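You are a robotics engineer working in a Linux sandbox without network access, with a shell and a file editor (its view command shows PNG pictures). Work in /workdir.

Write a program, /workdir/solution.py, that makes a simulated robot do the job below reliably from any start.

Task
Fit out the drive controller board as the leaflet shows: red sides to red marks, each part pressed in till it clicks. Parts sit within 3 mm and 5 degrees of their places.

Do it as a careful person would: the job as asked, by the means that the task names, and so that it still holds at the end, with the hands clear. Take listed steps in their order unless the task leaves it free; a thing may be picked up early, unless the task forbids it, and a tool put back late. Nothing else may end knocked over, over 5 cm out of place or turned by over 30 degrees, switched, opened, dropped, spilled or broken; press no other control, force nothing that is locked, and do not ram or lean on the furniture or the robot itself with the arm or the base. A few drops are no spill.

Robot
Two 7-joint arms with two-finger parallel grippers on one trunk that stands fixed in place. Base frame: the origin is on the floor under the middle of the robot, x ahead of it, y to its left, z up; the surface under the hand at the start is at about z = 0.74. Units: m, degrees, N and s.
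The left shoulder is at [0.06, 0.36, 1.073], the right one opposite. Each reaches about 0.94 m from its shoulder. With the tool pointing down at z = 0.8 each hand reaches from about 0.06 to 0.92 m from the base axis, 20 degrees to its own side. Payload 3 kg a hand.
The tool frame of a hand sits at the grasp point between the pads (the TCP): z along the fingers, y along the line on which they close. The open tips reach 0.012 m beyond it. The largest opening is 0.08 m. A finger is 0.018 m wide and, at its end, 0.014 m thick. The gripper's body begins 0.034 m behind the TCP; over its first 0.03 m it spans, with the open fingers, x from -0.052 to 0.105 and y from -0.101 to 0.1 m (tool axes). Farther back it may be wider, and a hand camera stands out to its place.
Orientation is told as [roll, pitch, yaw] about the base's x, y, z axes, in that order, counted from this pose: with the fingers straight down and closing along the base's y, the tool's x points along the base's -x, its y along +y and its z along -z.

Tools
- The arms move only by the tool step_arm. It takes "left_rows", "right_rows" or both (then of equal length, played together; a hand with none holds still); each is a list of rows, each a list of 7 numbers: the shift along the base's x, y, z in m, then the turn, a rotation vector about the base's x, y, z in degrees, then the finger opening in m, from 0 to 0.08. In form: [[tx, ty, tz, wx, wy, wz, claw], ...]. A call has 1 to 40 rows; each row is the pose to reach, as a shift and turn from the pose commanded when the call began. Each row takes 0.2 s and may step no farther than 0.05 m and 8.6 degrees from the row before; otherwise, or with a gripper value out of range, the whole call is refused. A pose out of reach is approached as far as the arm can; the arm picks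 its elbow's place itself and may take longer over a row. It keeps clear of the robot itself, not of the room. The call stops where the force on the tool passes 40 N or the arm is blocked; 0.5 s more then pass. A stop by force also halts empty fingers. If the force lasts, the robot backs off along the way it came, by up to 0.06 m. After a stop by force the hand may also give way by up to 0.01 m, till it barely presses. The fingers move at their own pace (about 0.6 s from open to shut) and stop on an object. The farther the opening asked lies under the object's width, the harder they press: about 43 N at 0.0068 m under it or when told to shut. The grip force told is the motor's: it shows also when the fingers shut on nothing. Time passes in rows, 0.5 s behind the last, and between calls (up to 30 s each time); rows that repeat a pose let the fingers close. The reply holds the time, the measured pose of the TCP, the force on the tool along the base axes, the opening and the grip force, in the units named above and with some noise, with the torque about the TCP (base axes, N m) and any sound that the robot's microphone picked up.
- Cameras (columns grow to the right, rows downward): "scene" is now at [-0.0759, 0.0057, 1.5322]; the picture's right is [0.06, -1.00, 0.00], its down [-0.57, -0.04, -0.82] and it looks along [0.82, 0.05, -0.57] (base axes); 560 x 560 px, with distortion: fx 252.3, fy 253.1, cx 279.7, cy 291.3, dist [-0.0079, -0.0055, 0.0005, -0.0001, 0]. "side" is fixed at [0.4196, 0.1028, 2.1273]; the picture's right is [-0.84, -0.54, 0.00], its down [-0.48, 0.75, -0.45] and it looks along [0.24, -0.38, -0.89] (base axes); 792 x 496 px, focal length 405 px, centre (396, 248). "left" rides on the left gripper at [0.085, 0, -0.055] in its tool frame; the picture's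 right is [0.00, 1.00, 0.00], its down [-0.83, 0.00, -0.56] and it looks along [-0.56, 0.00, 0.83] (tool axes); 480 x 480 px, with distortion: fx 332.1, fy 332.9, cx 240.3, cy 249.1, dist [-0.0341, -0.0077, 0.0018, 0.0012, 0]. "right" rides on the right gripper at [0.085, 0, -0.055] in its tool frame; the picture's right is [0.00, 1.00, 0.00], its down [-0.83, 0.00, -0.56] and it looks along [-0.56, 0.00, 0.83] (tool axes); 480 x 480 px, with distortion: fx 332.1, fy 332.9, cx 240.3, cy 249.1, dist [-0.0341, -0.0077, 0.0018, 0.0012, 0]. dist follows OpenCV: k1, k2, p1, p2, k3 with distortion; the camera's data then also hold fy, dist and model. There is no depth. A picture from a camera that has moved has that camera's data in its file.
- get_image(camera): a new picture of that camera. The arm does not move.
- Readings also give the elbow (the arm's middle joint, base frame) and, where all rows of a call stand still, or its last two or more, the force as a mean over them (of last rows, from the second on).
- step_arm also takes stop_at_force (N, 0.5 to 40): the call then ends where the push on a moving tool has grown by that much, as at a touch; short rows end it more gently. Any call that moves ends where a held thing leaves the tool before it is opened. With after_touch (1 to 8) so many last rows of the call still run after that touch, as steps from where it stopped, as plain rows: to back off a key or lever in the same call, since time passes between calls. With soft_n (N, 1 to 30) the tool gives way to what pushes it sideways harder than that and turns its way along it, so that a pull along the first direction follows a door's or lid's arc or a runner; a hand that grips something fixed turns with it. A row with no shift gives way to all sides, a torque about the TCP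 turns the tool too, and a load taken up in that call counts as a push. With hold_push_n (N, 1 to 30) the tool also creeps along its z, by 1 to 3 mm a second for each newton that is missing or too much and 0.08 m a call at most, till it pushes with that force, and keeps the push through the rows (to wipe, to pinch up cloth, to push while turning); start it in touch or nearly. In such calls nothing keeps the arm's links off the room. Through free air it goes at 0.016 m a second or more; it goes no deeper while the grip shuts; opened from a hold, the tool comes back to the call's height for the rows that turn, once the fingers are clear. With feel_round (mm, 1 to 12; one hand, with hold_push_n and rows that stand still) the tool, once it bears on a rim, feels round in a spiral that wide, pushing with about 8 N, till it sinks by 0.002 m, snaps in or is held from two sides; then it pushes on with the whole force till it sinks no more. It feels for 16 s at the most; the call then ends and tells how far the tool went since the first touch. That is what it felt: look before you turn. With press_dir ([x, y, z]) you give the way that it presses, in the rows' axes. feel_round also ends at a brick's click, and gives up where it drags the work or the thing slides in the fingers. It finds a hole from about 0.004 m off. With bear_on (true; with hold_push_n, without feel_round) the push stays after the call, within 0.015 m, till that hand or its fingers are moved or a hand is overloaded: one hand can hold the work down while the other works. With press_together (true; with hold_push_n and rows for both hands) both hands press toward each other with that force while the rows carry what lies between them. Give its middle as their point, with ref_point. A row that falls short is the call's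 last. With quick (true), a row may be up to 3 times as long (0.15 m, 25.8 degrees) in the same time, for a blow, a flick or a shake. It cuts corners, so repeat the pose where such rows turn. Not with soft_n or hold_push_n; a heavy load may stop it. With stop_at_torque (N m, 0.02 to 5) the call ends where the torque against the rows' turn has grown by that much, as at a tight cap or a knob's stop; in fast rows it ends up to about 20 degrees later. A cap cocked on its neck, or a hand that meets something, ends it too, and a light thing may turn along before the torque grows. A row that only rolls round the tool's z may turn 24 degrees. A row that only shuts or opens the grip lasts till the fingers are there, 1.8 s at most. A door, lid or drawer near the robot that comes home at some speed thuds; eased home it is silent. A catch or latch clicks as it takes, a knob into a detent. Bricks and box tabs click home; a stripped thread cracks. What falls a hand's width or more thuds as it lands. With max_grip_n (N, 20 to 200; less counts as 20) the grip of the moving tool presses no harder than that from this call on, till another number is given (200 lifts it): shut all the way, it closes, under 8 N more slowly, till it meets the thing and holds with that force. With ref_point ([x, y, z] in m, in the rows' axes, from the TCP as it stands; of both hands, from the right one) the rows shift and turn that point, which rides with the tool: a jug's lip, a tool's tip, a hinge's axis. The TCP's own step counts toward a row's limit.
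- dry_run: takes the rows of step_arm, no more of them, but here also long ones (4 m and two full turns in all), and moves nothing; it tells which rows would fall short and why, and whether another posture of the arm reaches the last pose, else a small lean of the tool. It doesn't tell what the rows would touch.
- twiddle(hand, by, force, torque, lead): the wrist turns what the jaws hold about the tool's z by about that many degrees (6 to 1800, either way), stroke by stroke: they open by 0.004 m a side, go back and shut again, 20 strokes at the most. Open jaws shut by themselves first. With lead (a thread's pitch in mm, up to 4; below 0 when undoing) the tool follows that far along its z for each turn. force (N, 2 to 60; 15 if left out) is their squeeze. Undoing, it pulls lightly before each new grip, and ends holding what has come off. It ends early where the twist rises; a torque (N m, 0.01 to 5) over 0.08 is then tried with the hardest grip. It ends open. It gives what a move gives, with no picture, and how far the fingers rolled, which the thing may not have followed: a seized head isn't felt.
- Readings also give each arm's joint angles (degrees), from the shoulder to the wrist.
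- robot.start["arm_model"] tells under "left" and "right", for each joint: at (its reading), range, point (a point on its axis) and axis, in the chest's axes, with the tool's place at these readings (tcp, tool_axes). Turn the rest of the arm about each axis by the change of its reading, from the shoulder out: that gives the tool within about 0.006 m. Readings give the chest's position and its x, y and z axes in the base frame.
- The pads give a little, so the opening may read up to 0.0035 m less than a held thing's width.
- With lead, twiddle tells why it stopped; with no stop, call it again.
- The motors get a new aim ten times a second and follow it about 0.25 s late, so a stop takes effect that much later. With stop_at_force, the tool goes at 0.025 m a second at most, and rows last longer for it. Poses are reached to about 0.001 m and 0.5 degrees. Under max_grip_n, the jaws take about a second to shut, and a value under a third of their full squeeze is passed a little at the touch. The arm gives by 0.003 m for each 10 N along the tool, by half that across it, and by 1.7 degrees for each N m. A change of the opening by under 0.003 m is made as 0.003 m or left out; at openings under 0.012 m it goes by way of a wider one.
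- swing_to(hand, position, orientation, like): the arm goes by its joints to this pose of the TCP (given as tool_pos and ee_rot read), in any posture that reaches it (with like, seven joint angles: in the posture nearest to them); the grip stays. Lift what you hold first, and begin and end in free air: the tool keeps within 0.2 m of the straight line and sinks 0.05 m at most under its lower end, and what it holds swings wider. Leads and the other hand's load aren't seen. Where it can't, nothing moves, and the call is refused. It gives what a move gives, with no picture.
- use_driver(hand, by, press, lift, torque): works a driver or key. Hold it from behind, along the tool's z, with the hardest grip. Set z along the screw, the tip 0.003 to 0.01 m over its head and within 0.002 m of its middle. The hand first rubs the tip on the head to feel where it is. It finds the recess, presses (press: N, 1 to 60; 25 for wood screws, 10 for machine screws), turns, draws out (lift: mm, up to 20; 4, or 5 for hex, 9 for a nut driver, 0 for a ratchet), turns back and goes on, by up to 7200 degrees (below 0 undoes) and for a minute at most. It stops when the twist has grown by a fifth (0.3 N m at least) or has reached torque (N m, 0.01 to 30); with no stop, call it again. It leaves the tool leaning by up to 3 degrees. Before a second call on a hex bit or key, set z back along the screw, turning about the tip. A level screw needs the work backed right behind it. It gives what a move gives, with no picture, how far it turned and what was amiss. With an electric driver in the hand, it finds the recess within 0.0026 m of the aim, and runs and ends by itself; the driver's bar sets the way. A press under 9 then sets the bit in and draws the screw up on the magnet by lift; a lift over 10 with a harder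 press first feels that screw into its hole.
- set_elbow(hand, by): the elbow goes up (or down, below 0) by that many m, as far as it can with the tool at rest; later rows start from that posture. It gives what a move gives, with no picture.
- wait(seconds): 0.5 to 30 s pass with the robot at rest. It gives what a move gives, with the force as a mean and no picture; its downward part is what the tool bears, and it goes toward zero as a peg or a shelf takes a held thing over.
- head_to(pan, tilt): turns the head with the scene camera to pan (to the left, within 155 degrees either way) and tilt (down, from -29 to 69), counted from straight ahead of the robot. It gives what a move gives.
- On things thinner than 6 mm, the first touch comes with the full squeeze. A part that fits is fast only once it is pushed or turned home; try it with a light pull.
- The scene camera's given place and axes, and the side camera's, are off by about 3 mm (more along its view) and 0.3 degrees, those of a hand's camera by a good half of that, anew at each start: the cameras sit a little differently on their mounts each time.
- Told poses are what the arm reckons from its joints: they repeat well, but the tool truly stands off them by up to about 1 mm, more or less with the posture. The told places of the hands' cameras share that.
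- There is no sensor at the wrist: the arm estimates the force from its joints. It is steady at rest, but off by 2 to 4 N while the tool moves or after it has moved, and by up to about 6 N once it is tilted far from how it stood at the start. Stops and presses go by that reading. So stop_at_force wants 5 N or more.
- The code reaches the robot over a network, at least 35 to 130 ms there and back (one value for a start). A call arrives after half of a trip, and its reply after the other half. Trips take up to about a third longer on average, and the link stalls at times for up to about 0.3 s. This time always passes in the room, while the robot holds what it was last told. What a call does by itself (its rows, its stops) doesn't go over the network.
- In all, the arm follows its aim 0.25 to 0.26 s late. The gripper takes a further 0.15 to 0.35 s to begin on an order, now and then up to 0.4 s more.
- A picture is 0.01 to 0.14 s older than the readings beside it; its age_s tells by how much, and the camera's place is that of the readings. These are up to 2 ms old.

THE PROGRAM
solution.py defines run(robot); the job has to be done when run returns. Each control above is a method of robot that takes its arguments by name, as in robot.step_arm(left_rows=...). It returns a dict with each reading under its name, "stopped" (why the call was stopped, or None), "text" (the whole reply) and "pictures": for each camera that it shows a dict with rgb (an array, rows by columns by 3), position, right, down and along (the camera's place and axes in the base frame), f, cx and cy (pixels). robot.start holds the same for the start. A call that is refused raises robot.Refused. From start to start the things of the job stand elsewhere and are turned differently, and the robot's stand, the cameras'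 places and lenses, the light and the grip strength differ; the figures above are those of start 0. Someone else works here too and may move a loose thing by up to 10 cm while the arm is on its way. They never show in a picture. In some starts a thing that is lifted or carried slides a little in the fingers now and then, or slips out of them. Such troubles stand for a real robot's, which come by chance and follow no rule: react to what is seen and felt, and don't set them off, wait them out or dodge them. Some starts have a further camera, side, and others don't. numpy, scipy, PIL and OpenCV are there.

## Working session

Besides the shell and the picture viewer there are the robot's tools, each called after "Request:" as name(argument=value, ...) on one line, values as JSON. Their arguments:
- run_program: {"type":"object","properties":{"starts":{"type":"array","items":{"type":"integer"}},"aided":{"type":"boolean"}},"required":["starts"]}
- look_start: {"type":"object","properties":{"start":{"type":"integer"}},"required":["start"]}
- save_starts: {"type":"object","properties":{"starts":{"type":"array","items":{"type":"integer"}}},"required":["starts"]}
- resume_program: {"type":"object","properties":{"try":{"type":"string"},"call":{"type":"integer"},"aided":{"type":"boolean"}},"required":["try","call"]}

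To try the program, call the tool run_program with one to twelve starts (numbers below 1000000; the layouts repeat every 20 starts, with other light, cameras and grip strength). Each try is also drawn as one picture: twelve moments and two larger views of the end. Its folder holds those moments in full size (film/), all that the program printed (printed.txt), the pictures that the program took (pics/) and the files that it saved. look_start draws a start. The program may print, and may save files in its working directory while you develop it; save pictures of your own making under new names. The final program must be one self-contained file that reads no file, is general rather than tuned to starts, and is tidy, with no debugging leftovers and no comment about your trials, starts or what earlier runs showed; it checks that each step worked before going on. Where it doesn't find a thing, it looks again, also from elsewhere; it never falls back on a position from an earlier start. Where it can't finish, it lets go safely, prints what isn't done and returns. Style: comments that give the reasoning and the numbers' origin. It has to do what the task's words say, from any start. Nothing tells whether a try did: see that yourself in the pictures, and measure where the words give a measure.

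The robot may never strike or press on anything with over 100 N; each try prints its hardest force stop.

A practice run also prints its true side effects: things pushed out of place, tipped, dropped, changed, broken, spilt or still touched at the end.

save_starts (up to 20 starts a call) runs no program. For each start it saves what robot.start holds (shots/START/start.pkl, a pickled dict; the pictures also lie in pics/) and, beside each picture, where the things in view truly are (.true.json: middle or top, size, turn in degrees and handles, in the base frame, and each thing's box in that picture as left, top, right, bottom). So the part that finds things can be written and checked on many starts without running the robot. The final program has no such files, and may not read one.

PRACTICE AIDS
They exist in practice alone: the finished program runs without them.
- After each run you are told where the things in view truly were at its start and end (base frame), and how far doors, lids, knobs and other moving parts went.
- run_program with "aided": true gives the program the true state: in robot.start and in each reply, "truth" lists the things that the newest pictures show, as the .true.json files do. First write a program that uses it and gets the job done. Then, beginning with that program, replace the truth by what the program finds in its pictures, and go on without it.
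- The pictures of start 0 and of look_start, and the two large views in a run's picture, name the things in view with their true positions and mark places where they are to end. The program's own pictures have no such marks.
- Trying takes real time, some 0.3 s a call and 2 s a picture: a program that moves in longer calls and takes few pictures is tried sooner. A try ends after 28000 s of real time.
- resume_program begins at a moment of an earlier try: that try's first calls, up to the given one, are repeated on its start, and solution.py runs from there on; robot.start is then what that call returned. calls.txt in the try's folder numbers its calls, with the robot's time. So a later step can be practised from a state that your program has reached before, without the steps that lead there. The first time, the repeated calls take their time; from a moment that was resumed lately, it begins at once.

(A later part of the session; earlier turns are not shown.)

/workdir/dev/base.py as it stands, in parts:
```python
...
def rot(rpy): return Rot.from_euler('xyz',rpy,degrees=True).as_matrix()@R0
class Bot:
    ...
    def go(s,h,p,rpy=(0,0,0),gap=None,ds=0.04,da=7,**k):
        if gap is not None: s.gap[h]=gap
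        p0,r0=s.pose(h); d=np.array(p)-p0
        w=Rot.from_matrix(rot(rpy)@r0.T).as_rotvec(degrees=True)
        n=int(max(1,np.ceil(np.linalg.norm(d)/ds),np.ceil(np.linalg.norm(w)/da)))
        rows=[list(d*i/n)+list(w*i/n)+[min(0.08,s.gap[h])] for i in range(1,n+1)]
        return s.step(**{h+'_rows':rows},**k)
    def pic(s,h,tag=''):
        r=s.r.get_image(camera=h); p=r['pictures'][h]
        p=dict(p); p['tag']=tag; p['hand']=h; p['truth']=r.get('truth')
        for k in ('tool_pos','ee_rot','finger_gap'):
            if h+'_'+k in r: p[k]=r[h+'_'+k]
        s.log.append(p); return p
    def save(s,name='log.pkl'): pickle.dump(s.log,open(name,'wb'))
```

View /tmp/a.png

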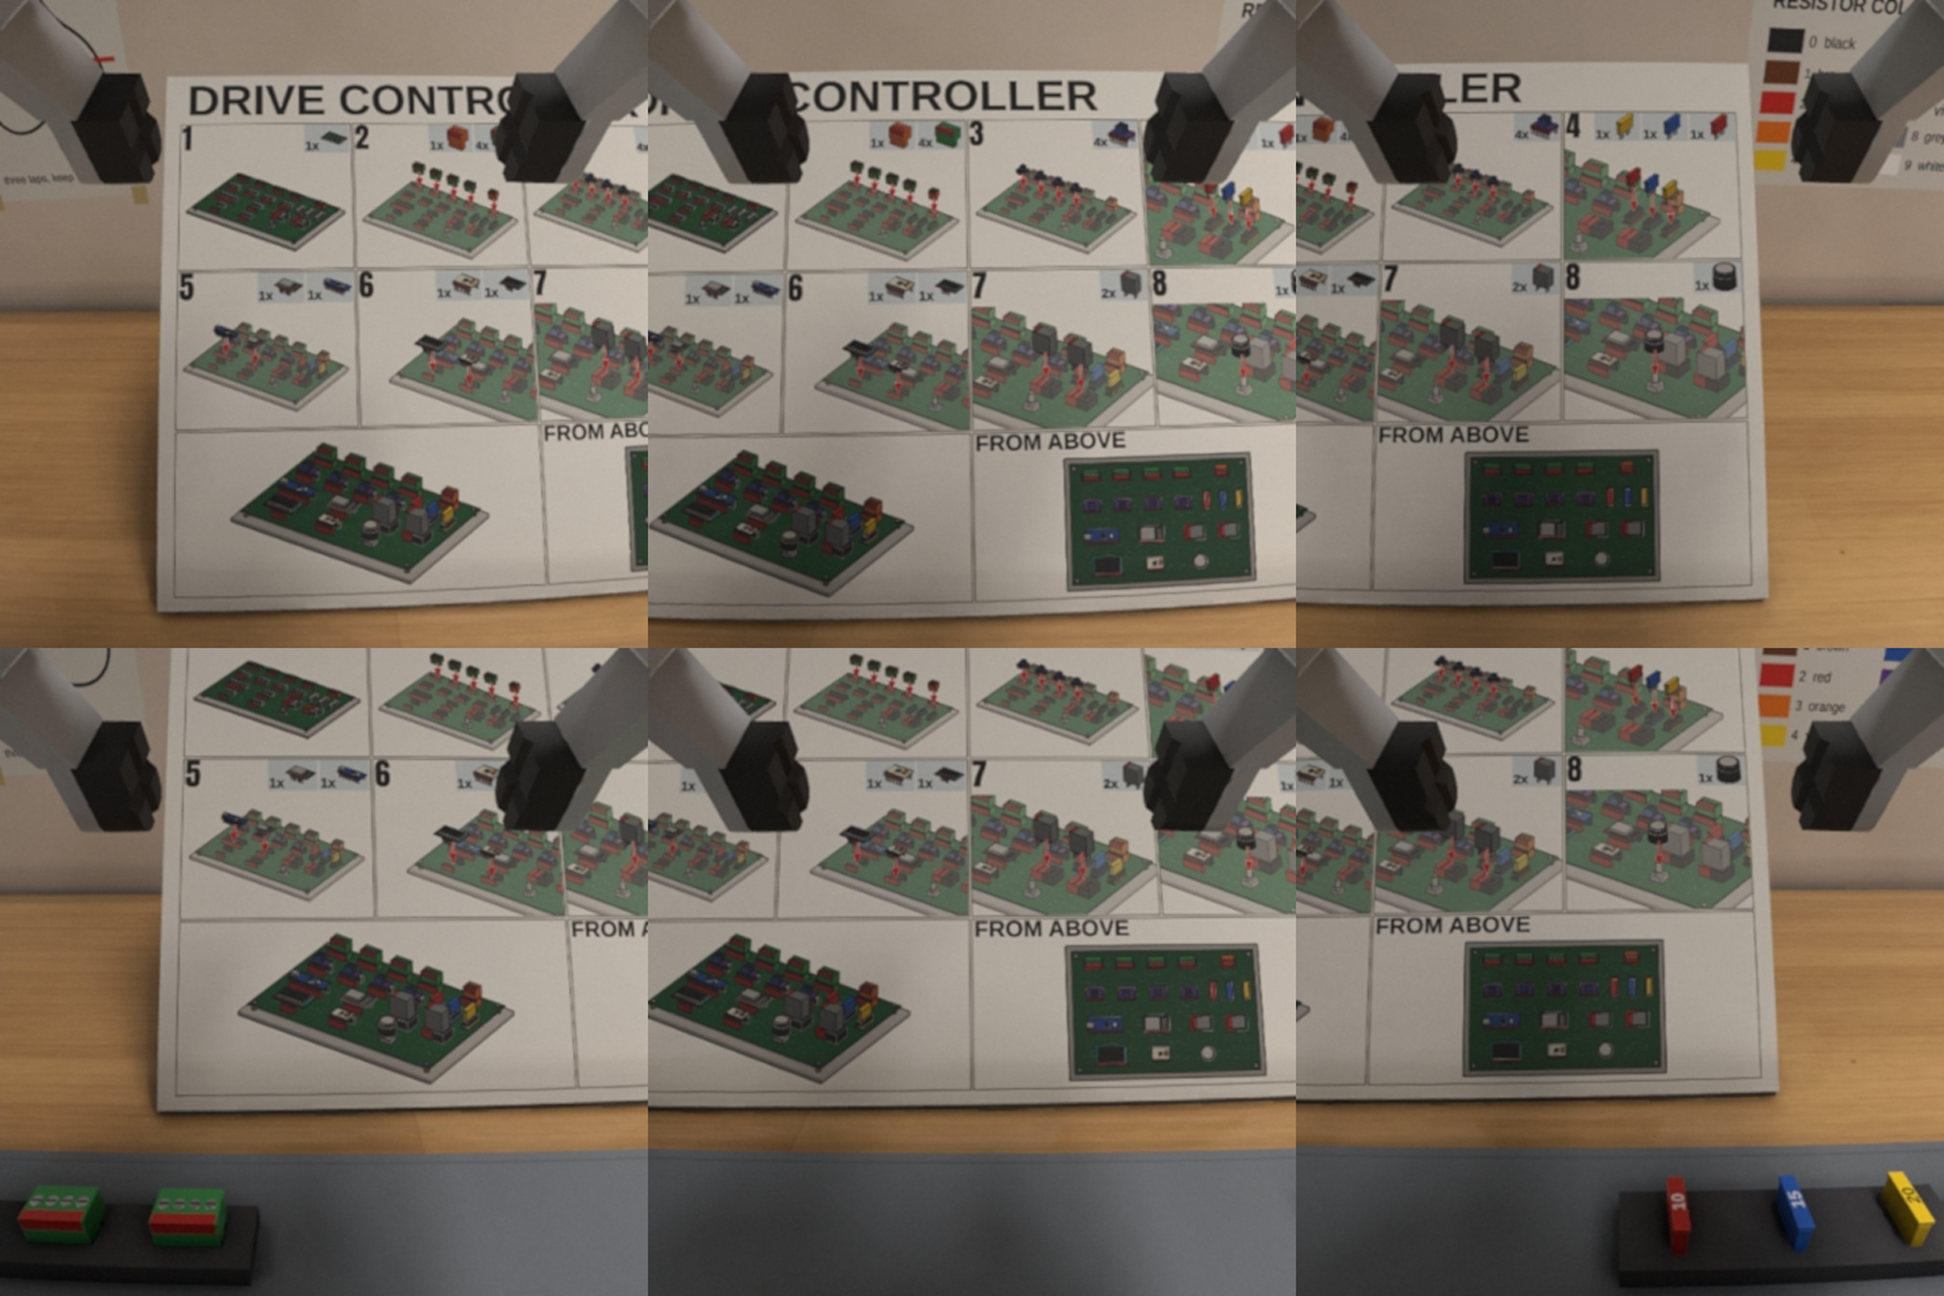

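View /tmp/c.png

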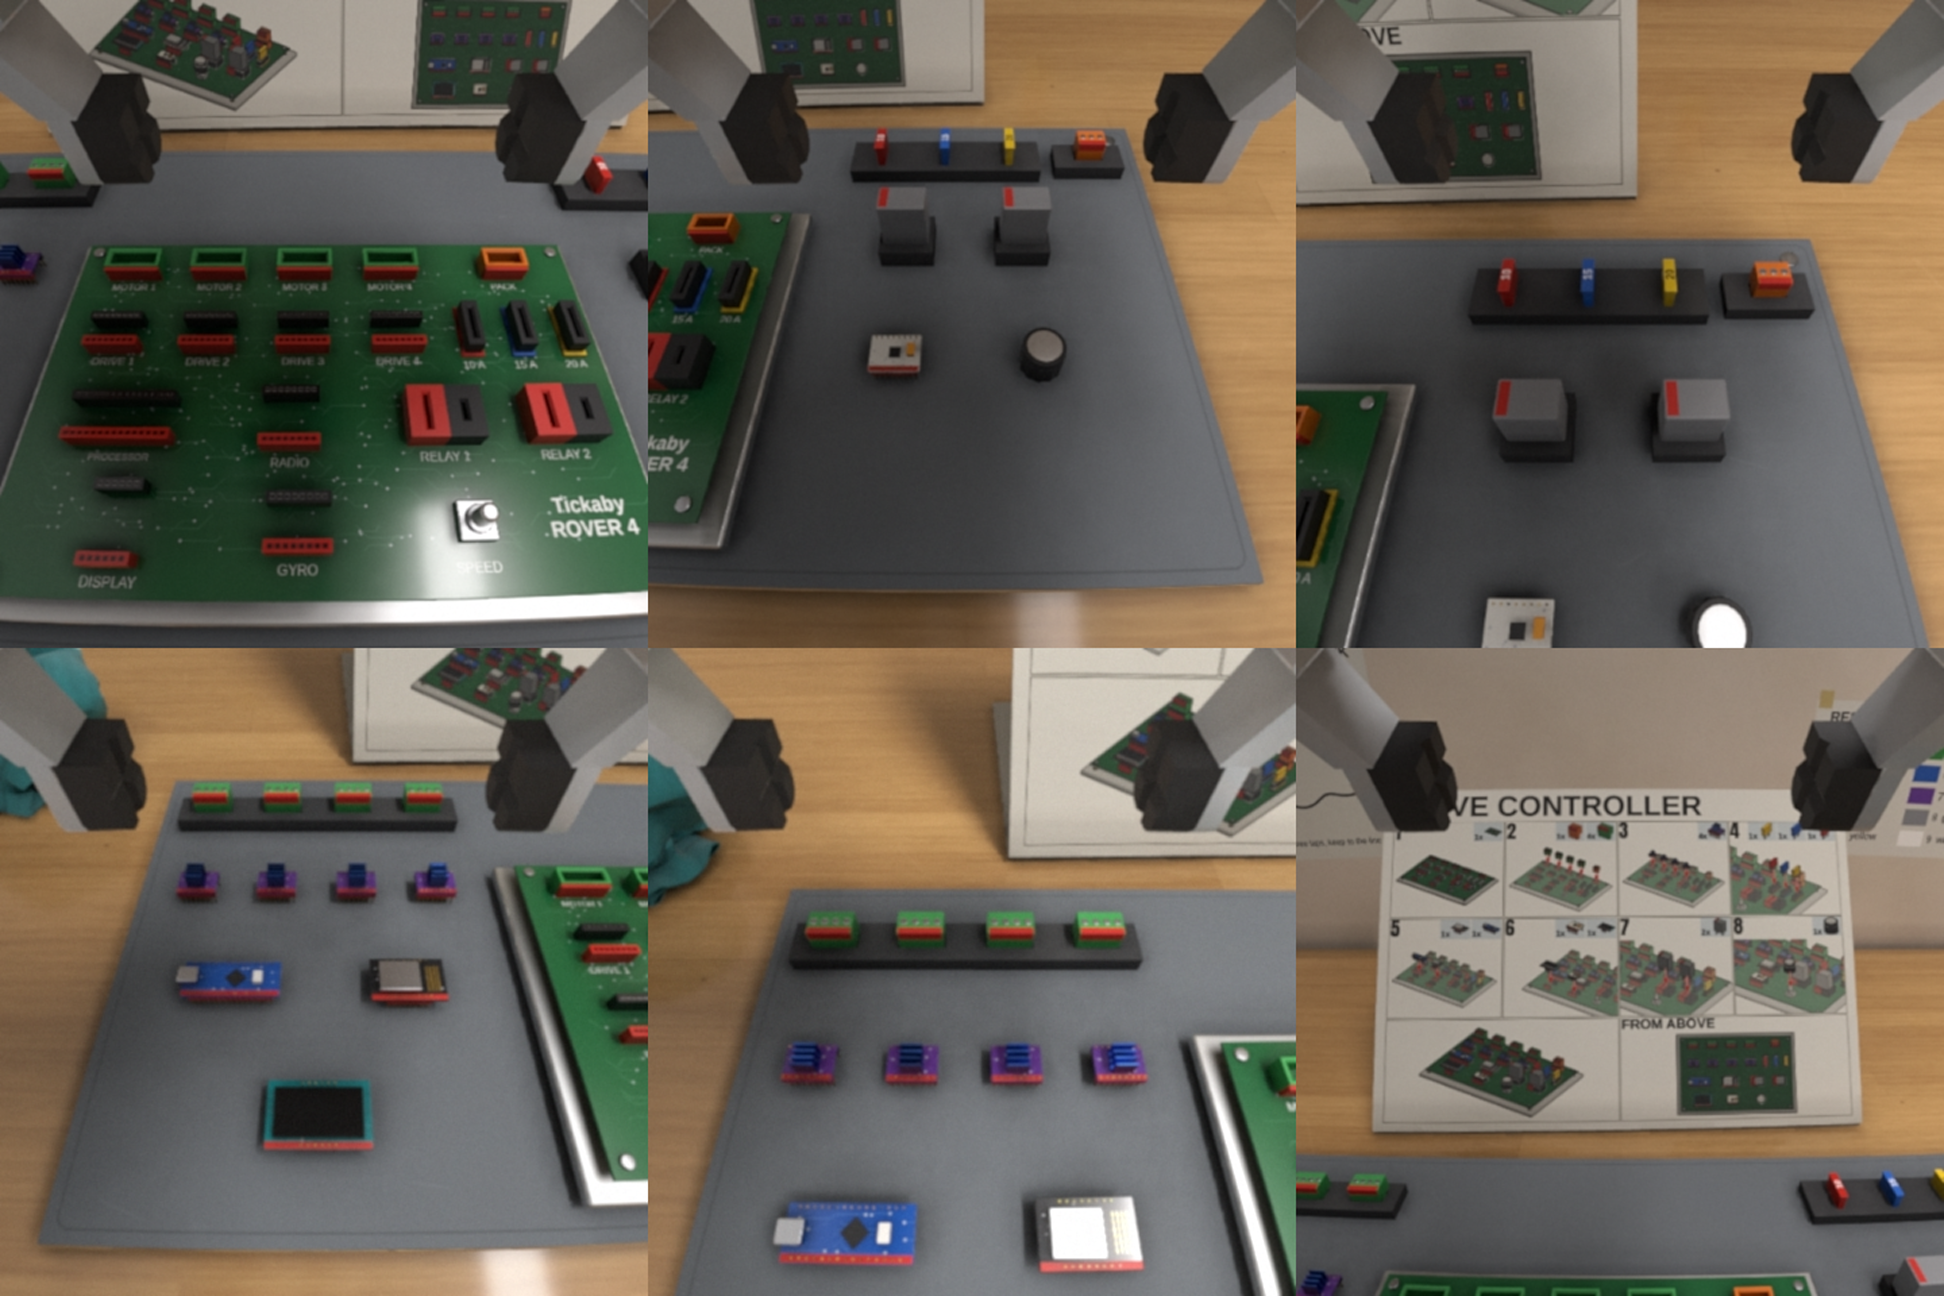

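View /workdir/runs/003_start0/film.png

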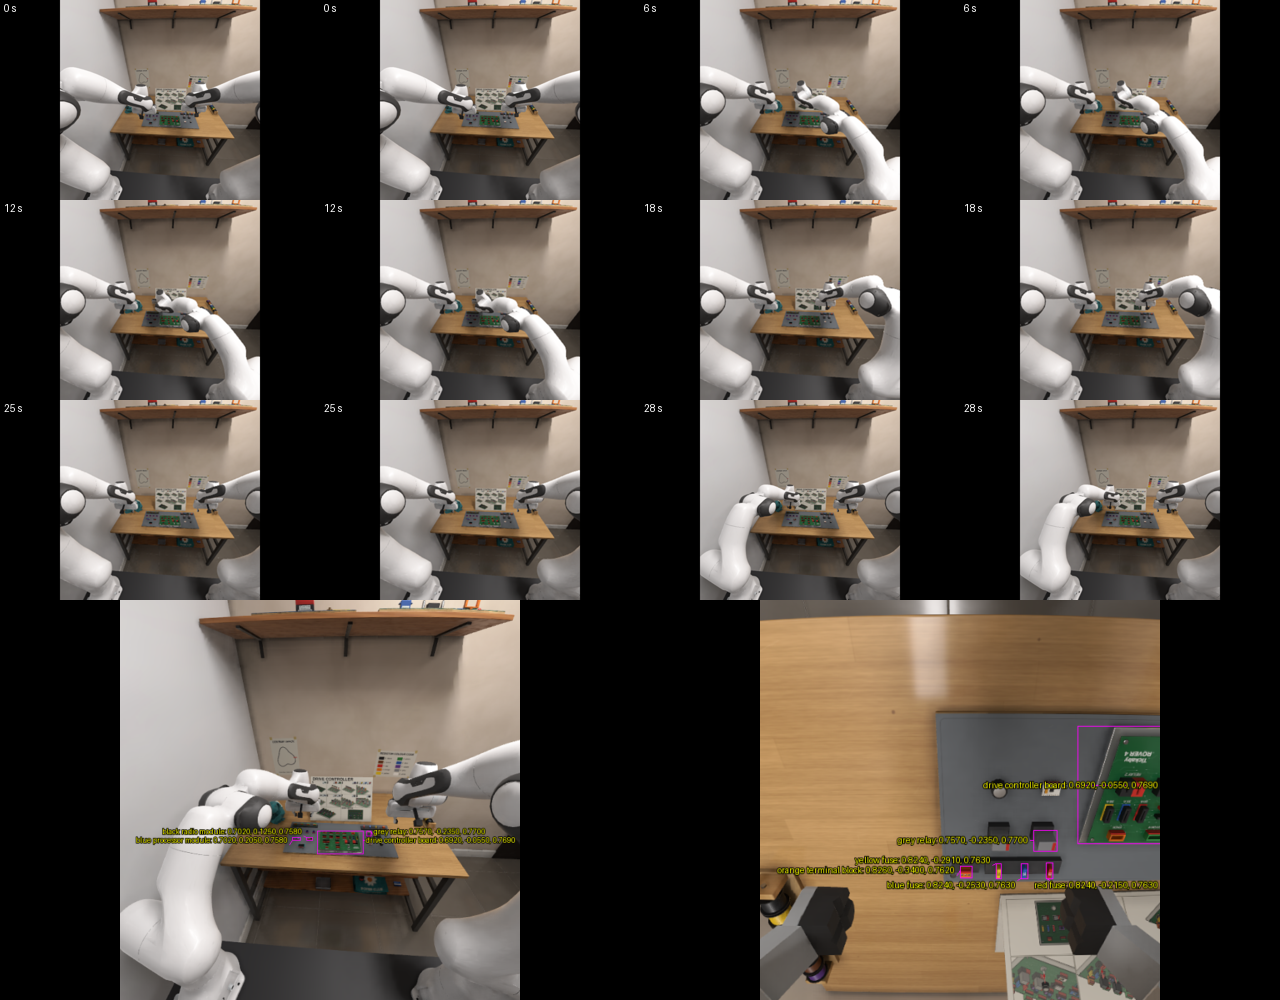

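```bash
cd /workdir; cat >> dev/base.py <<'EOF'
    def cam_at(s,h,target,dist,yaw,pitch):
        R=rot((0,pitch,yaw)); along=R@np.array([-0.562,0,0.827])
        c=np.array(target)-dist*along
        p=c-R@np.array([0.085,0,-0.055])
        s.go(h,p,(0,pitch,yaw)); s.last=s.r.wait(seconds=0.5)
        q=s.pic(h,f'{target} {dist} {yaw} {pitch}')
        for k in ('tool_pos','ee_rot','finger_gap','joint angles'): q[k]=s.last[h+'_'+k]
        print(h,target,dist,yaw,pitch,np.round(q['tool_pos']-p,4),q['ee_rot'],q['joint angles'])
        return q
EOF
cat dev/base.py > solution.py; cat >> solution.py <<'EOF'
def run(robot):
    b=Bot(robot)
    b.go('left',[0.5,0.4,1.0])
    h='right'
    b.go(h,[0.68,-0.15,0.95])
    B=[0.692,-0.055,0.77]
    b.cam_at(h,B,0.22,0,34)
    for x in (0.65,0.73):
        for y in (0.02,-0.055,-0.13):
            b.cam_at(h,[x,y,0.77],0.145,0,30)
    for x in (0.66,0.73):
        for y in (0.02,-0.055,-0.13):
            b.cam_at(h,[x,y,0.77],0.135,0,0)
    for yaw in (45,90,-45,-90):
        b.cam_at(h,B,0.2,yaw,0)
        if abs(yaw)==90:
            for y in (0.02,-0.055,-0.13): b.cam_at(h,[0.70,y,0.77],0.14,yaw,0)
    b.cam_at(h,B,0.2,0,0)
    for t in ([0.687,-0.265,0.76],[0.757,-0.265,0.78],[0.824,-0.235,0.77],[0.824,-0.315,0.77]):
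        b.cam_at(h,t,0.14,0,30); b.cam_at(h,t,0.125,0,0); b.cam_at(h,t,0.125,70,0); b.cam_at(h,t,0.125,-70,0)
    b.go(h,[0.5,-0.4,1.0])
    h='left'
    b.go(h,[0.68,0.165,0.95])
    for t in ([0.642,0.165,0.76],[0.702,0.165,0.76],[0.762,0.165,0.77],[0.826,0.165,0.77]):
        b.cam_at(h,t,0.135,0,30); b.cam_at(h,t,0.125,0,0); b.cam_at(h,t,0.125,70,0); b.cam_at(h,t,0.125,-70,0)
    for yaw in (-90,-45,0,45,90):
        b.cam_at(h,B,0.2,yaw,0)
    b.cam_at(h,B,0.22,0,34)
    b.save()
EOF
python3 - <<'EOF'
import pickle,numpy as np
for s in range(20):
    st=pickle.load(open(f'/workdir/shots/{s}/start.pkl','rb'))
    import cv2
    o=[]
    for h in ('left','right'):
        p=st['pictures'][h]; g=cv2.cvtColor(p['rgb'],cv2.COLOR_RGB2GRAY).astype(float)
        gx=np.hypot(cv2.Sobel(g,-1,1,0),cv2.Sobel(g,-1,0,1))
        o.append((p['f'],p['cx'],p['cy'],p['dist'][0],round(np.percentile(gx,99.8)),round(g.mean())))
    print(s,o)
EOF
```

```text
0 [(332.1, 240.3, 249.1, np.float64(-0.0341), 328, 112), (332.1, 240.3, 249.1, np.float64(-0.0341), 294, 103)]
1 [(332.1, 240.3, 249.1, np.float64(-0.0341), 490, 123), (332.1, 240.3, 249.1, np.float64(-0.0341), 432, 117)]
2 [(332.1, 240.3, 249.1, np.float64(-0.0341), 449, 118), (332.1, 240.3, 249.1, np.float64(-0.0341), 436, 118)]
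3 [(332.1, 240.3, 249.1, np.float64(-0.0341), 346, 109), (332.1, 240.3, 249.1, np.float64(-0.0341), 574, 144)]
4 [(332.1, 240.3, 249.1, np.float64(-0.0341), 480, 108), (332.1, 240.3, 249.1, np.float64(-0.0341), 369, 114)]
5 [(332.1, 240.3, 249.1, np.float64(-0.0341), 341, 109), (332.1, 240.3, 249.1, np.float64(-0.0341), 473, 108)]
6 [(332.1, 240.3, 249.1, np.float64(-0.0341), 350, 121), (332.1, 240.3, 249.1, np.float64(-0.0341), 381, 129)]
7 [(332.1, 240.3, 249.1, np.float64(-0.0341), 446, 104), (332.1, 240.3, 249.1, np.float64(-0.0341), 356, 109)]
8 [(332.1, 240.3, 249.1, np.float64(-0.0341), 377, 119), (332.1, 240.3, 249.1, np.float64(-0.0341), 350, 112)]
9 [(332.1, 240.3, 249.1, np.float64(-0.0341), 556, 113), (332.1, 240.3, 249.1, np.float64(-0.0341), 474, 112)]
10 [(332.1, 240.3, 249.1, np.float64(-0.0341), 492, 115), (332.1, 240.3, 249.1, np.float64(-0.0341), 466, 136)]
11 [(332.1, 240.3, 249.1, np.float64(-0.0341), 426, 101), (332.1, 240.3, 249.1, np.float64(-0.0341), 466, 112)]
12 [(332.1, 240.3, 249.1, np.float64(-0.0341), 294, 119), (332.1, 240.3, 249.1, np.float64(-0.0341), 391, 113)]
13 [(332.1, 240.3, 249.1, np.float64(-0.0341), 440, 138), (332.1, 240.3, 249.1, np.float64(-0.0341), 269, 98)]
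14 [(332.1, 240.3, 249.1, np.float64(-0.0341), 325, 126), (332.1, 240.3, 249.1, np.float64(-0.0341), 400, 117)]
15 [(332.1, 240.3, 249.1, np.float64(-0.0341), 447, 92), (332.1, 240.3, 249.1, np.float64(-0.0341), 318, 117)]
16 [(332.1, 240.3, 249.1, np.float64(-0.0341), 544, 136), (332.1, 240.3, 249.1, np.float64(-0.0341), 480, 123)]
17 [(332.1, 240.3, 249.1, np.float64(-0.0341), 408, 105), (332.1, 240.3, 249.1, np.float64(-0.0341), 475, 138)]
18 [(332.1, 240.3, 249.1, np.float64(-0.0341), 490, 126), (332.1, 240.3, 249.1, np.float64(-0.0341), 403, 125)]
19 [(332.1, 240.3, 249.1, np.float64(-0.0341), 467, 119), (332.1, 240.3, 249.1, np.float64(-0.0341), 403, 121)]
```

Request:
run_program(starts=[16], aided=true)

```text
start 16: the program ran to its end; ended at 217 s after 190 calls; force stops 0; side effects: none; picture: runs/004_start16/film.png
truly, at the start (base frame, m): drive controller board middle [0.692, -0.055, 0.769], turned -90.0 degrees; purple driver module middle [0.762, 0.23, 0.761], turned -90.0 degrees; green terminal block middle [0.826, 0.23, 0.762], turned -90.0 degrees; purple driver module middle [0.762, 0.188, 0.761], turned -90.0 degrees; green terminal block middle [0.826, 0.188, 0.762], turned -90.0 degrees; purple driver module middle [0.762, 0.146, 0.761], turned -90.0 degrees; green terminal block middle [0.826, 0.146, 0.762], turned -90.0 degrees; purple driver module middle [0.762, 0.104, 0.761], turned -90.0 degrees; green terminal block middle [0.826, 0.104, 0.762], turned -90.0 degrees; orange terminal block middle [0.826, -0.34, 0.762], turned -90.0 degrees; red fuse middle [0.824, -0.215, 0.763], turned -90.0 degrees; blue fuse middle [0.824, -0.253, 0.763], turned -90.0 degrees; yellow fuse middle [0.824, -0.291, 0.763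], turned -90.0 degrees; blue processor module middle [0.702, 0.205, 0.758], turned -90.0 degrees; black radio module middle [0.702, 0.125, 0.758], turned -90.0 degrees; grey relay middle [0.757, -0.235, 0.77], turned -90.0 degrees
truly, at the end (base frame, m): drive controller board middle [0.692, -0.055, 0.769], turned -90.0 degrees; purple driver module middle [0.762, 0.23, 0.761], turned -90.0 degrees; purple driver module middle [0.762, 0.188, 0.761], turned -90.0 degrees; green terminal block middle [0.826, 0.188, 0.762], turned -90.0 degrees; purple driver module middle [0.762, 0.146, 0.761], turned -90.0 degrees; green terminal block middle [0.826, 0.146, 0.762], turned -90.0 degrees; purple driver module middle [0.762, 0.104, 0.761], turned -90.0 degrees; green terminal block middle [0.826, 0.104, 0.762], turned -90.0 degrees; orange terminal block middle [0.826, -0.34, 0.762], turned -90.0 degrees; red fuse middle [0.824, -0.215, 0.763], turned -90.0 degrees; blue fuse middle [0.824, -0.253, 0.763], turned -90.0 degrees; yellow fuse middle [0.824, -0.291, 0.763], turned -90.0 degrees; blue processor module middle [0.702, 0.205, 0.758], turned -90.0 degrees; black radio module middle [0.702, 0.125, 0.758], turned -90.0 degrees; grey relay middle [0.757, -0.235, 0.77], turned -90.0 degrees; grey relay middle [0.757, -0.295, 0.77], turned -90.0 degrees
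09.1, -4.1, 35.3, 21.0]
left [0.642, 0.165, 0.76] 0.125 70 0 [0.0003 0.0002 0.    ] [-0.4, 0.1, 69.8] [26.6, 34.3, -9.5, 112.5, 9.9, 33.6, 80.3]
left [0.642, 0.165, 0.76] 0.125 -70 0 [-0.0007  0.0003  0.    ] [0.3, 0.0, -69.9] [3.0, 36.4, 16.9, 110.2, -17.6, 35.6, -38.7]
left [0.702, 0.165, 0.76] 0.135 0 30 [-0.0062 -0.0007  0.0008] [-1.1, 28.4, -4.2] [12.6, 79.7, 6.4, 25.5, 0.1, 102.6, 11.5]
left [0.702, 0.165, 0.76] 0.125 0 0 [ 0.0001  0.0007 -0.0003] [0.0, 0.1, 0.0] [13.7, 43.8, 3.1, 94.0, -3.2, 42.3, 18.3]
left [0.702, 0.165, 0.76] 0.125 70 0 [-0.0002 -0.0001 -0.0002] [-0.1, 0.0, 69.9] [25.0, 42.2, -10.3, 97.8, 10.6, 40.8, 79.1]
left [0.702, 0.165, 0.76] 0.125 -70 0 [ 0.0001 -0.0007  0.0005] [0.3, -0.1, -69.9] [3.8, 44.3, 16.1, 95.3, -16.7, 42.5, -42.1]
left [0.762, 0.165, 0.77] 0.135 0 30 [-0.0343 -0.0044 -0.0021] [-4.4, 18.9, -26.8] [13.1, 75.2, 7.4, 32.6, -6.2, 91.8, -9.0]
left [0.762, 0.165, 0.77] 0.125 0 0 [-0.0001  0.0002  0.    ] [-0.5, 0.3, 0.0] [14.8, 53.0, 0.4, 75.0, 0.3, 52.1, 14.9]
left [0.762, 0.165, 0.77] 0.125 70 0 [ 0.0001 -0.0001 -0.0006] [0.1, -0.4, 69.7] [24.0, 51.3, -12.6, 79.7, 12.3, 50.4, 77.9]
left [0.762, 0.165, 0.77] 0.125 -70 0 [-0.0002 -0.      0.0005] [0.1, 0.5, -69.8] [7.2, 52.7, 12.7, 76.9, -13.4, 52.0, -46.5]
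left [0.826, 0.165, 0.77] 0.135 0 30 [-0.0637 -0.0088  0.0031] [-3.8, 9.9, -46.7] [13.4, 74.5, 7.3, 33.9, -8.9, 82.3, -28.4]
left [0.826, 0.165, 0.77] 0.125 0 0 [-0.      0.     -0.0004] [-0.4, 0.2, -0.1] [14.5, 76.4, -1.6, 31.8, 2.1, 71.9, 13.3]
left [0.826, 0.165, 0.77] 0.125 70 0 [ 0.0005 -0.0001  0.0003] [0.1, -0.2, 69.9] [18.5, 67.7, -10.7, 48.5, 10.7, 64.6, 79.7]
left [0.826, 0.165, 0.77] 0.125 -70 0 [-0.0004 -0.0001 -0.0003] [0.2, 0.2, -69.9] [11.4, 70.4, 8.7, 43.3, -9.3, 66.6, -51.9]
left [0.692, -0.055, 0.77] 0.2 -90 0 [-0.0001  0.0002  0.0001] [-0.4, 0.0, -89.8] [20.7, 48.2, 15.0, 75.7, -12.9, 58.2, -52.0]
left [0.692, -0.055, 0.77] 0.2 -45 0 [0.0005 0.     0.    ] [0.0, -0.2, -45.1] [27.1, 44.6, 7.5, 80.9, -6.4, 54.7, -9.0]
left [0.692, -0.055, 0.77] 0.2 0 0 [-0.0005 -0.0001 -0.0001] [0.2, 0.0, -0.1] [34.7, 45.1, -0.2, 79.4, 0.0, 55.5, 34.4]
left [0.692, -0.055, 0.77] 0.2 45 0 [ 0.0003 -0.0004  0.    ] [0.2, 0.1, 45.2] [40.6, 49.6, -7.7, 71.9, 6.9, 59.2, 77.2]
left [0.692, -0.055, 0.77] 0.2 90 0 [-0.0004 -0.0002  0.    ] [-0.2, -0.1, 89.9] [44.2, 55.0, -14.9, 63.3, 13.4, 63.1, 119.3]
left [0.692, -0.055, 0.77] 0.22 0 34 [-0.0239 -0.0141 -0.0097] [7.0, 13.9, 53.2] [30.7, 74.5, -2.1, 24.5, 14.8, 89.9, 81.1]
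```

```bash
cd /workdir; cut -c1-160 runs/004_start16/printed.txt | head -48; cat > dev/view.py <<'EOF'
import pickle,numpy as np,cv2
def load(run): return pickle.load(open(f'/workdir/runs/{run}/log.pkl','rb'))
def sheet(ims,cols,scale,out='/tmp/a.png',labels=None):
    ims=[cv2.resize(np.ascontiguousarray(i),None,fx=scale,fy=scale,interpolation=cv2.INTER_CUBIC) for i in ims]
    if labels is not None:
        for i,l in zip(ims,labels): cv2.putText(i,str(l),(3,16),0,0.55,(255,255,0),1,cv2.LINE_AA)
    while len(ims)%cols: ims.append(np.zeros_like(ims[0]))
    m=np.vstack([np.hstack(ims[i:i+cols]) for i in range(0,len(ims),cols)])
    cv2.imwrite(out,m[...,::-1])
EOF
python3 -c "
import sys; sys.path.insert(0,'dev')
from view import *
L=load('004_start16')
sheet([np.rot90(L[i]['rgb'],2) for i in (7,9,10,12)],2,2,labels=(7,9,10,12))
"
```

```text
right [0.692, -0.055, 0.77] 0.22 0 34 [-0.0134 -0.0243  0.0131] [0.3, 25.6, 0.0] [17.2, 70.1, 10.5, 28.3, 0.0, 105.6, 23.0]
right [0.65, 0.02, 0.77] 0.145 0 30 [ 0.0243 -0.0837  0.0709] [0.1, 25.9, 0.0] [19.3, 76.0, 10.5, 19.5, 0.1, 108.6, 24.1]
right [0.65, -0.055, 0.77] 0.145 0 30 [0.0003 0.0001 0.0004] [0.2, 30.0, 0.2] [17.7, 69.6, 11.3, 42.3, 1.5, 96.1, 24.0]
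right [0.65, -0.13, 0.77] 0.145 0 30 [ 0.0002  0.0001 -0.0001] [-0.3, 30.2, 0.0] [11.8, 59.7, 9.8, 60.4, 0.7, 89.2, 18.7]
right [0.73, 0.02, 0.77] 0.145 0 30 [-5.960e-02 -1.102e-01 -1.000e-04] [-0.2, 30.0, 0.0] [16.6, 77.0, 10.3, 28.3, 0.4, 103.1, 21.5]
right [0.73, -0.055, 0.77] 0.145 0 30 [-0.0596 -0.0352 -0.0001] [-0.2, 30.0, 0.0] [16.6, 77.0, 10.3, 28.3, 0.4, 103.1, 21.5]
right [0.73, -0.13, 0.77] 0.145 0 30 [-0.0593  0.0384 -0.0003] [-0.2, 29.9, 0.0] [16.6, 77.4, 10.2, 27.5, 0.3, 103.5, 21.4]
right [0.66, 0.02, 0.77] 0.135 0 0 [ 0.0006  0.     -0.0001] [0.1, 0.3, -0.3] [25.5, 47.7, 8.0, 84.0, -7.5, 49.0, 36.2]
right [0.66, -0.055, 0.77] 0.135 0 0 [-0.0005 -0.0002  0.0003] [0.1, -0.2, 0.2] [20.0, 41.3, 7.5, 95.9, -7.2, 43.1, 30.7]
right [0.66, -0.13, 0.77] 0.135 0 0 [-0.0001  0.0003  0.0001] [0.1, -0.2, 0.2] [14.2, 36.9, 6.9, 103.9, -6.5, 39.5, 24.6]
right [0.73, 0.02, 0.77] 0.135 0 0 [ 0.0002 -0.0001 -0.0003] [-0.1, 0.2, -0.2] [25.3, 61.4, 6.8, 58.6, -6.8, 60.5, 32.1]
right [0.73, -0.055, 0.77] 0.135 0 0 [-0.     -0.0002 -0.    ] [-0.1, 0.1, -0.2] [19.5, 52.7, 6.5, 74.6, -6.4, 53.2, 27.5]
right [0.73, -0.13, 0.77] 0.135 0 0 [-0.0002  0.0001  0.0004] [0.0, 0.0, 0.2] [13.9, 47.2, 6.1, 84.7, -6.0, 48.4, 21.7]
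right [0.692, -0.055, 0.77] 0.2 45 0 [ 0.0005  0.0002 -0.0004] [-0.1, -0.1, 45.0] [11.1, 36.1, 16.0, 97.2, -12.7, 48.3, -12.4]
right [0.692, -0.055, 0.77] 0.2 90 0 [-0.0005  0.      0.0005] [0.1, 0.2, 89.9] [2.8, 40.3, 25.1, 92.6, -20.6, 51.9, -54.3]
right [0.7, 0.02, 0.77] 0.14 90 0 [ 0.      0.0001 -0.0006] [-0.1, -0.2, 90.3] [15.0, 55.4, 23.0, 73.3, -22.8, 55.6, -48.4]
right [0.7, -0.055, 0.77] 0.14 90 0 [ 0.0004 -0.0002  0.0003] [0.2, -0.2, 89.8] [7.4, 48.6, 23.1, 85.8, -22.2, 50.2, -52.0]
right [0.7, -0.13, 0.77] 0.14 90 0 [-0.0003  0.0001  0.    ] [0.0, 0.4, 90.0] [0.7, 43.7, 22.7, 94.7, -22.1, 46.3, -56.8]
right [0.692, -0.055, 0.77] 0.2 -45 0 [ 0.0002 -0.0001  0.    ] [0.0, -0.2, -45.1] [28.5, 37.7, -0.7, 92.6, 0.3, 49.6, 72.8]
right [0.692, -0.055, 0.77] 0.2 -90 0 [-0.0006  0.0002 -0.0003] [-0.1, -0.1, -89.8] [34.7, 41.8, -8.7, 85.9, 7.2, 53.0, 113.6]
right [0.7, 0.02, 0.77] 0.14 -90 0 [ 0.0005 -0.0001  0.0003] [0.0, 0.0, -89.8] [35.9, 51.7, -7.8, 76.0, 7.6, 52.7, 116.3]
right [0.7, -0.055, 0.77] 0.14 -90 0 [-0.0003 -0.0002 -0.0006] [0.0, 0.0, -90.4] [34.0, 45.4, -10.9, 88.2, 10.6, 47.4, 109.5]
right [0.7, -0.13, 0.77] 0.14 -90 0 [0.0002 0.0001 0.0005] [0.2, -0.1, -89.8] [29.7, 40.8, -11.8, 96.5, 11.0, 43.6, 102.6]
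right [0.692, -0.055, 0.77] 0.2 0 0 [-0.0004  0.0002 -0.0001] [-0.3, 0.1, -0.4] [22.3, 35.3, 5.2, 96.9, -4.4, 48.3, 29.9]
right [0.687, -0.265, 0.76] 0.14 0 30 [ 0.0003 -0.0001 -0.0002] [0.1, 30.2, 0.4] [5.1, 63.4, 3.6, 54.8, 0.5, 91.8, 7.1]
right [0.687, -0.265, 0.76] 0.125 0 0 [ 0.      0.     -0.0001] [0.2, -0.2, 0.0] [6.3, 38.4, 2.2, 104.1, -1.9, 37.3, 9.6]
right [0.687, -0.265, 0.76] 0.125 70 0 [0.0002 0.0004 0.0006] [0.1, 0.2, 69.9] [-4.9, 38.8, 15.4, 105.2, -15.7, 38.3, -50.2]
right [0.687, -0.265, 0.76] 0.125 -70 0 [ 0.0003 -0.0001 -0.0001] [0.1, 0.0, -69.9] [18.4, 37.6, -11.6, 106.7, 11.8, 36.8, 69.7]
right [0.757, -0.265, 0.78] 0.14 0 30 [-0.0222 -0.0036 -0.0046] [-3.4, 24.1, -15.6] [5.4, 77.9, 1.1, 25.7, 4.4, 100.2, 20.6]
right [0.757, -0.265, 0.78] 0.125 0 0 [-0.0001  0.0007  0.0009] [0.0, 0.1, 0.2] [5.0, 47.1, 3.4, 84.2, -3.3, 48.9, 9.3]
right [0.757, -0.265, 0.78] 0.125 70 0 [ 0.0003 -0.0003 -0.0007] [-0.1, 0.0, 69.7] [-4.2, 47.2, 16.0, 86.6, -15.7, 48.4, -52.3]
right [0.757, -0.265, 0.78] 0.125 -70 0 [-0.0001 -0.0007  0.0002] [0.1, -0.5, -70.0] [15.3, 45.5, -10.5, 88.2, 9.7, 46.9, 71.3]
right [0.824, -0.235, 0.77] 0.14 0 30 [-0.0516 -0.022   0.0044] [-4.8, 14.4, -37.1] [5.9, 77.3, 0.9, 27.2, 5.3, 89.3, 42.0]
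right [0.824, -0.235, 0.77] 0.125 0 0 [-0.0005 -0.0005  0.0003] [0.0, -0.1, -0.3] [6.5, 65.2, 4.8, 52.6, -4.9, 62.2, 11.1]
right [0.824, -0.235, 0.77] 0.125 70 0 [0.0009 0.0002 0.0001] [-0.2, 0.1, 70.0] [2.0, 64.0, 14.9, 56.3, -15.6, 61.3, -53.7]
right [0.824, -0.235, 0.77] 0.125 -70 0 [-0.0006 -0.0003 -0.0006] [0.3, 0.0, -69.9] [12.7, 61.3, -7.5, 60.3, 7.7, 58.5, 75.0]
right [0.824, -0.315, 0.77] 0.14 0 30 [-0.025   0.048  -0.0011] [-3.5, 7.6, -52.2] [6.2, 78.6, -1.7, 26.5, 6.2, 82.0, 56.4]
right [0.824, -0.315, 0.77] 0.125 0 0 [-0.      0.0001 -0.0001] [-0.1, -0.3, 0.1] [-1.1, 62.5, 7.8, 58.0, -8.2, 59.7, 6.5]
right [0.824, -0.315, 0.77] 0.125 70 0 [0.0002 0.0003 0.    ] [-0.2, 0.3, 70.0] [-6.6, 61.4, 18.2, 62.1, -19.0, 59.1, -57.6]
right [0.824, -0.315, 0.77] 0.125 -70 0 [-0.0007  0.0002  0.0003] [0.1, -0.1, -69.9] [5.7, 59.2, -5.4, 63.8, 5.4, 57.1, 69.9]
left [0.642, 0.165, 0.76] 0.135 0 30 [-0.0005  0.0001 -0.0001] [-0.2, 29.8, -0.1] [10.3, 56.3, 7.4, 69.2, 1.9, 83.4, 15.2]
left [0.642, 0.165, 0.76] 0.125 0 0 [ 0.0005 -0.0004 -0.0003] [0.1, 0.0, 0.2] [14.3, 35.8, 3.9, 109.1, -4.1, 35.3, 21.0]
left [0.642, 0.165, 0.76] 0.125 70 0 [0.0003 0.0002 0.    ] [-0.4, 0.1, 69.8] [26.6, 34.3, -9.5, 112.5, 9.9, 33.6, 80.3]
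left [0.642, 0.165, 0.76] 0.125 -70 0 [-0.0007  0.0003  0.    ] [0.3, 0.0, -69.9] [3.0, 36.4, 16.9, 110.2, -17.6, 35.6, -38.7]
left [0.702, 0.165, 0.76] 0.135 0 30 [-0.0062 -0.0007  0.0008] [-1.1, 28.4, -4.2] [12.6, 79.7, 6.4, 25.5, 0.1, 102.6, 11.5]
left [0.702, 0.165, 0.76] 0.125 0 0 [ 0.0001  0.0007 -0.0003] [0.0, 0.1, 0.0] [13.7, 43.8, 3.1, 94.0, -3.2, 42.3, 18.3]
left [0.702, 0.165, 0.76] 0.125 70 0 [-0.0002 -0.0001 -0.0002] [-0.1, 0.0, 69.9] [25.0, 42.2, -10.3, 97.8, 10.6, 40.8, 79.1]
left [0.702, 0.165, 0.76] 0.125 -70 0 [ 0.0001 -0.0007  0.0005] [0.3, -0.1, -69.9] [3.8, 44.3, 16.1, 95.3, -16.7, 42.5, -42.1]
```

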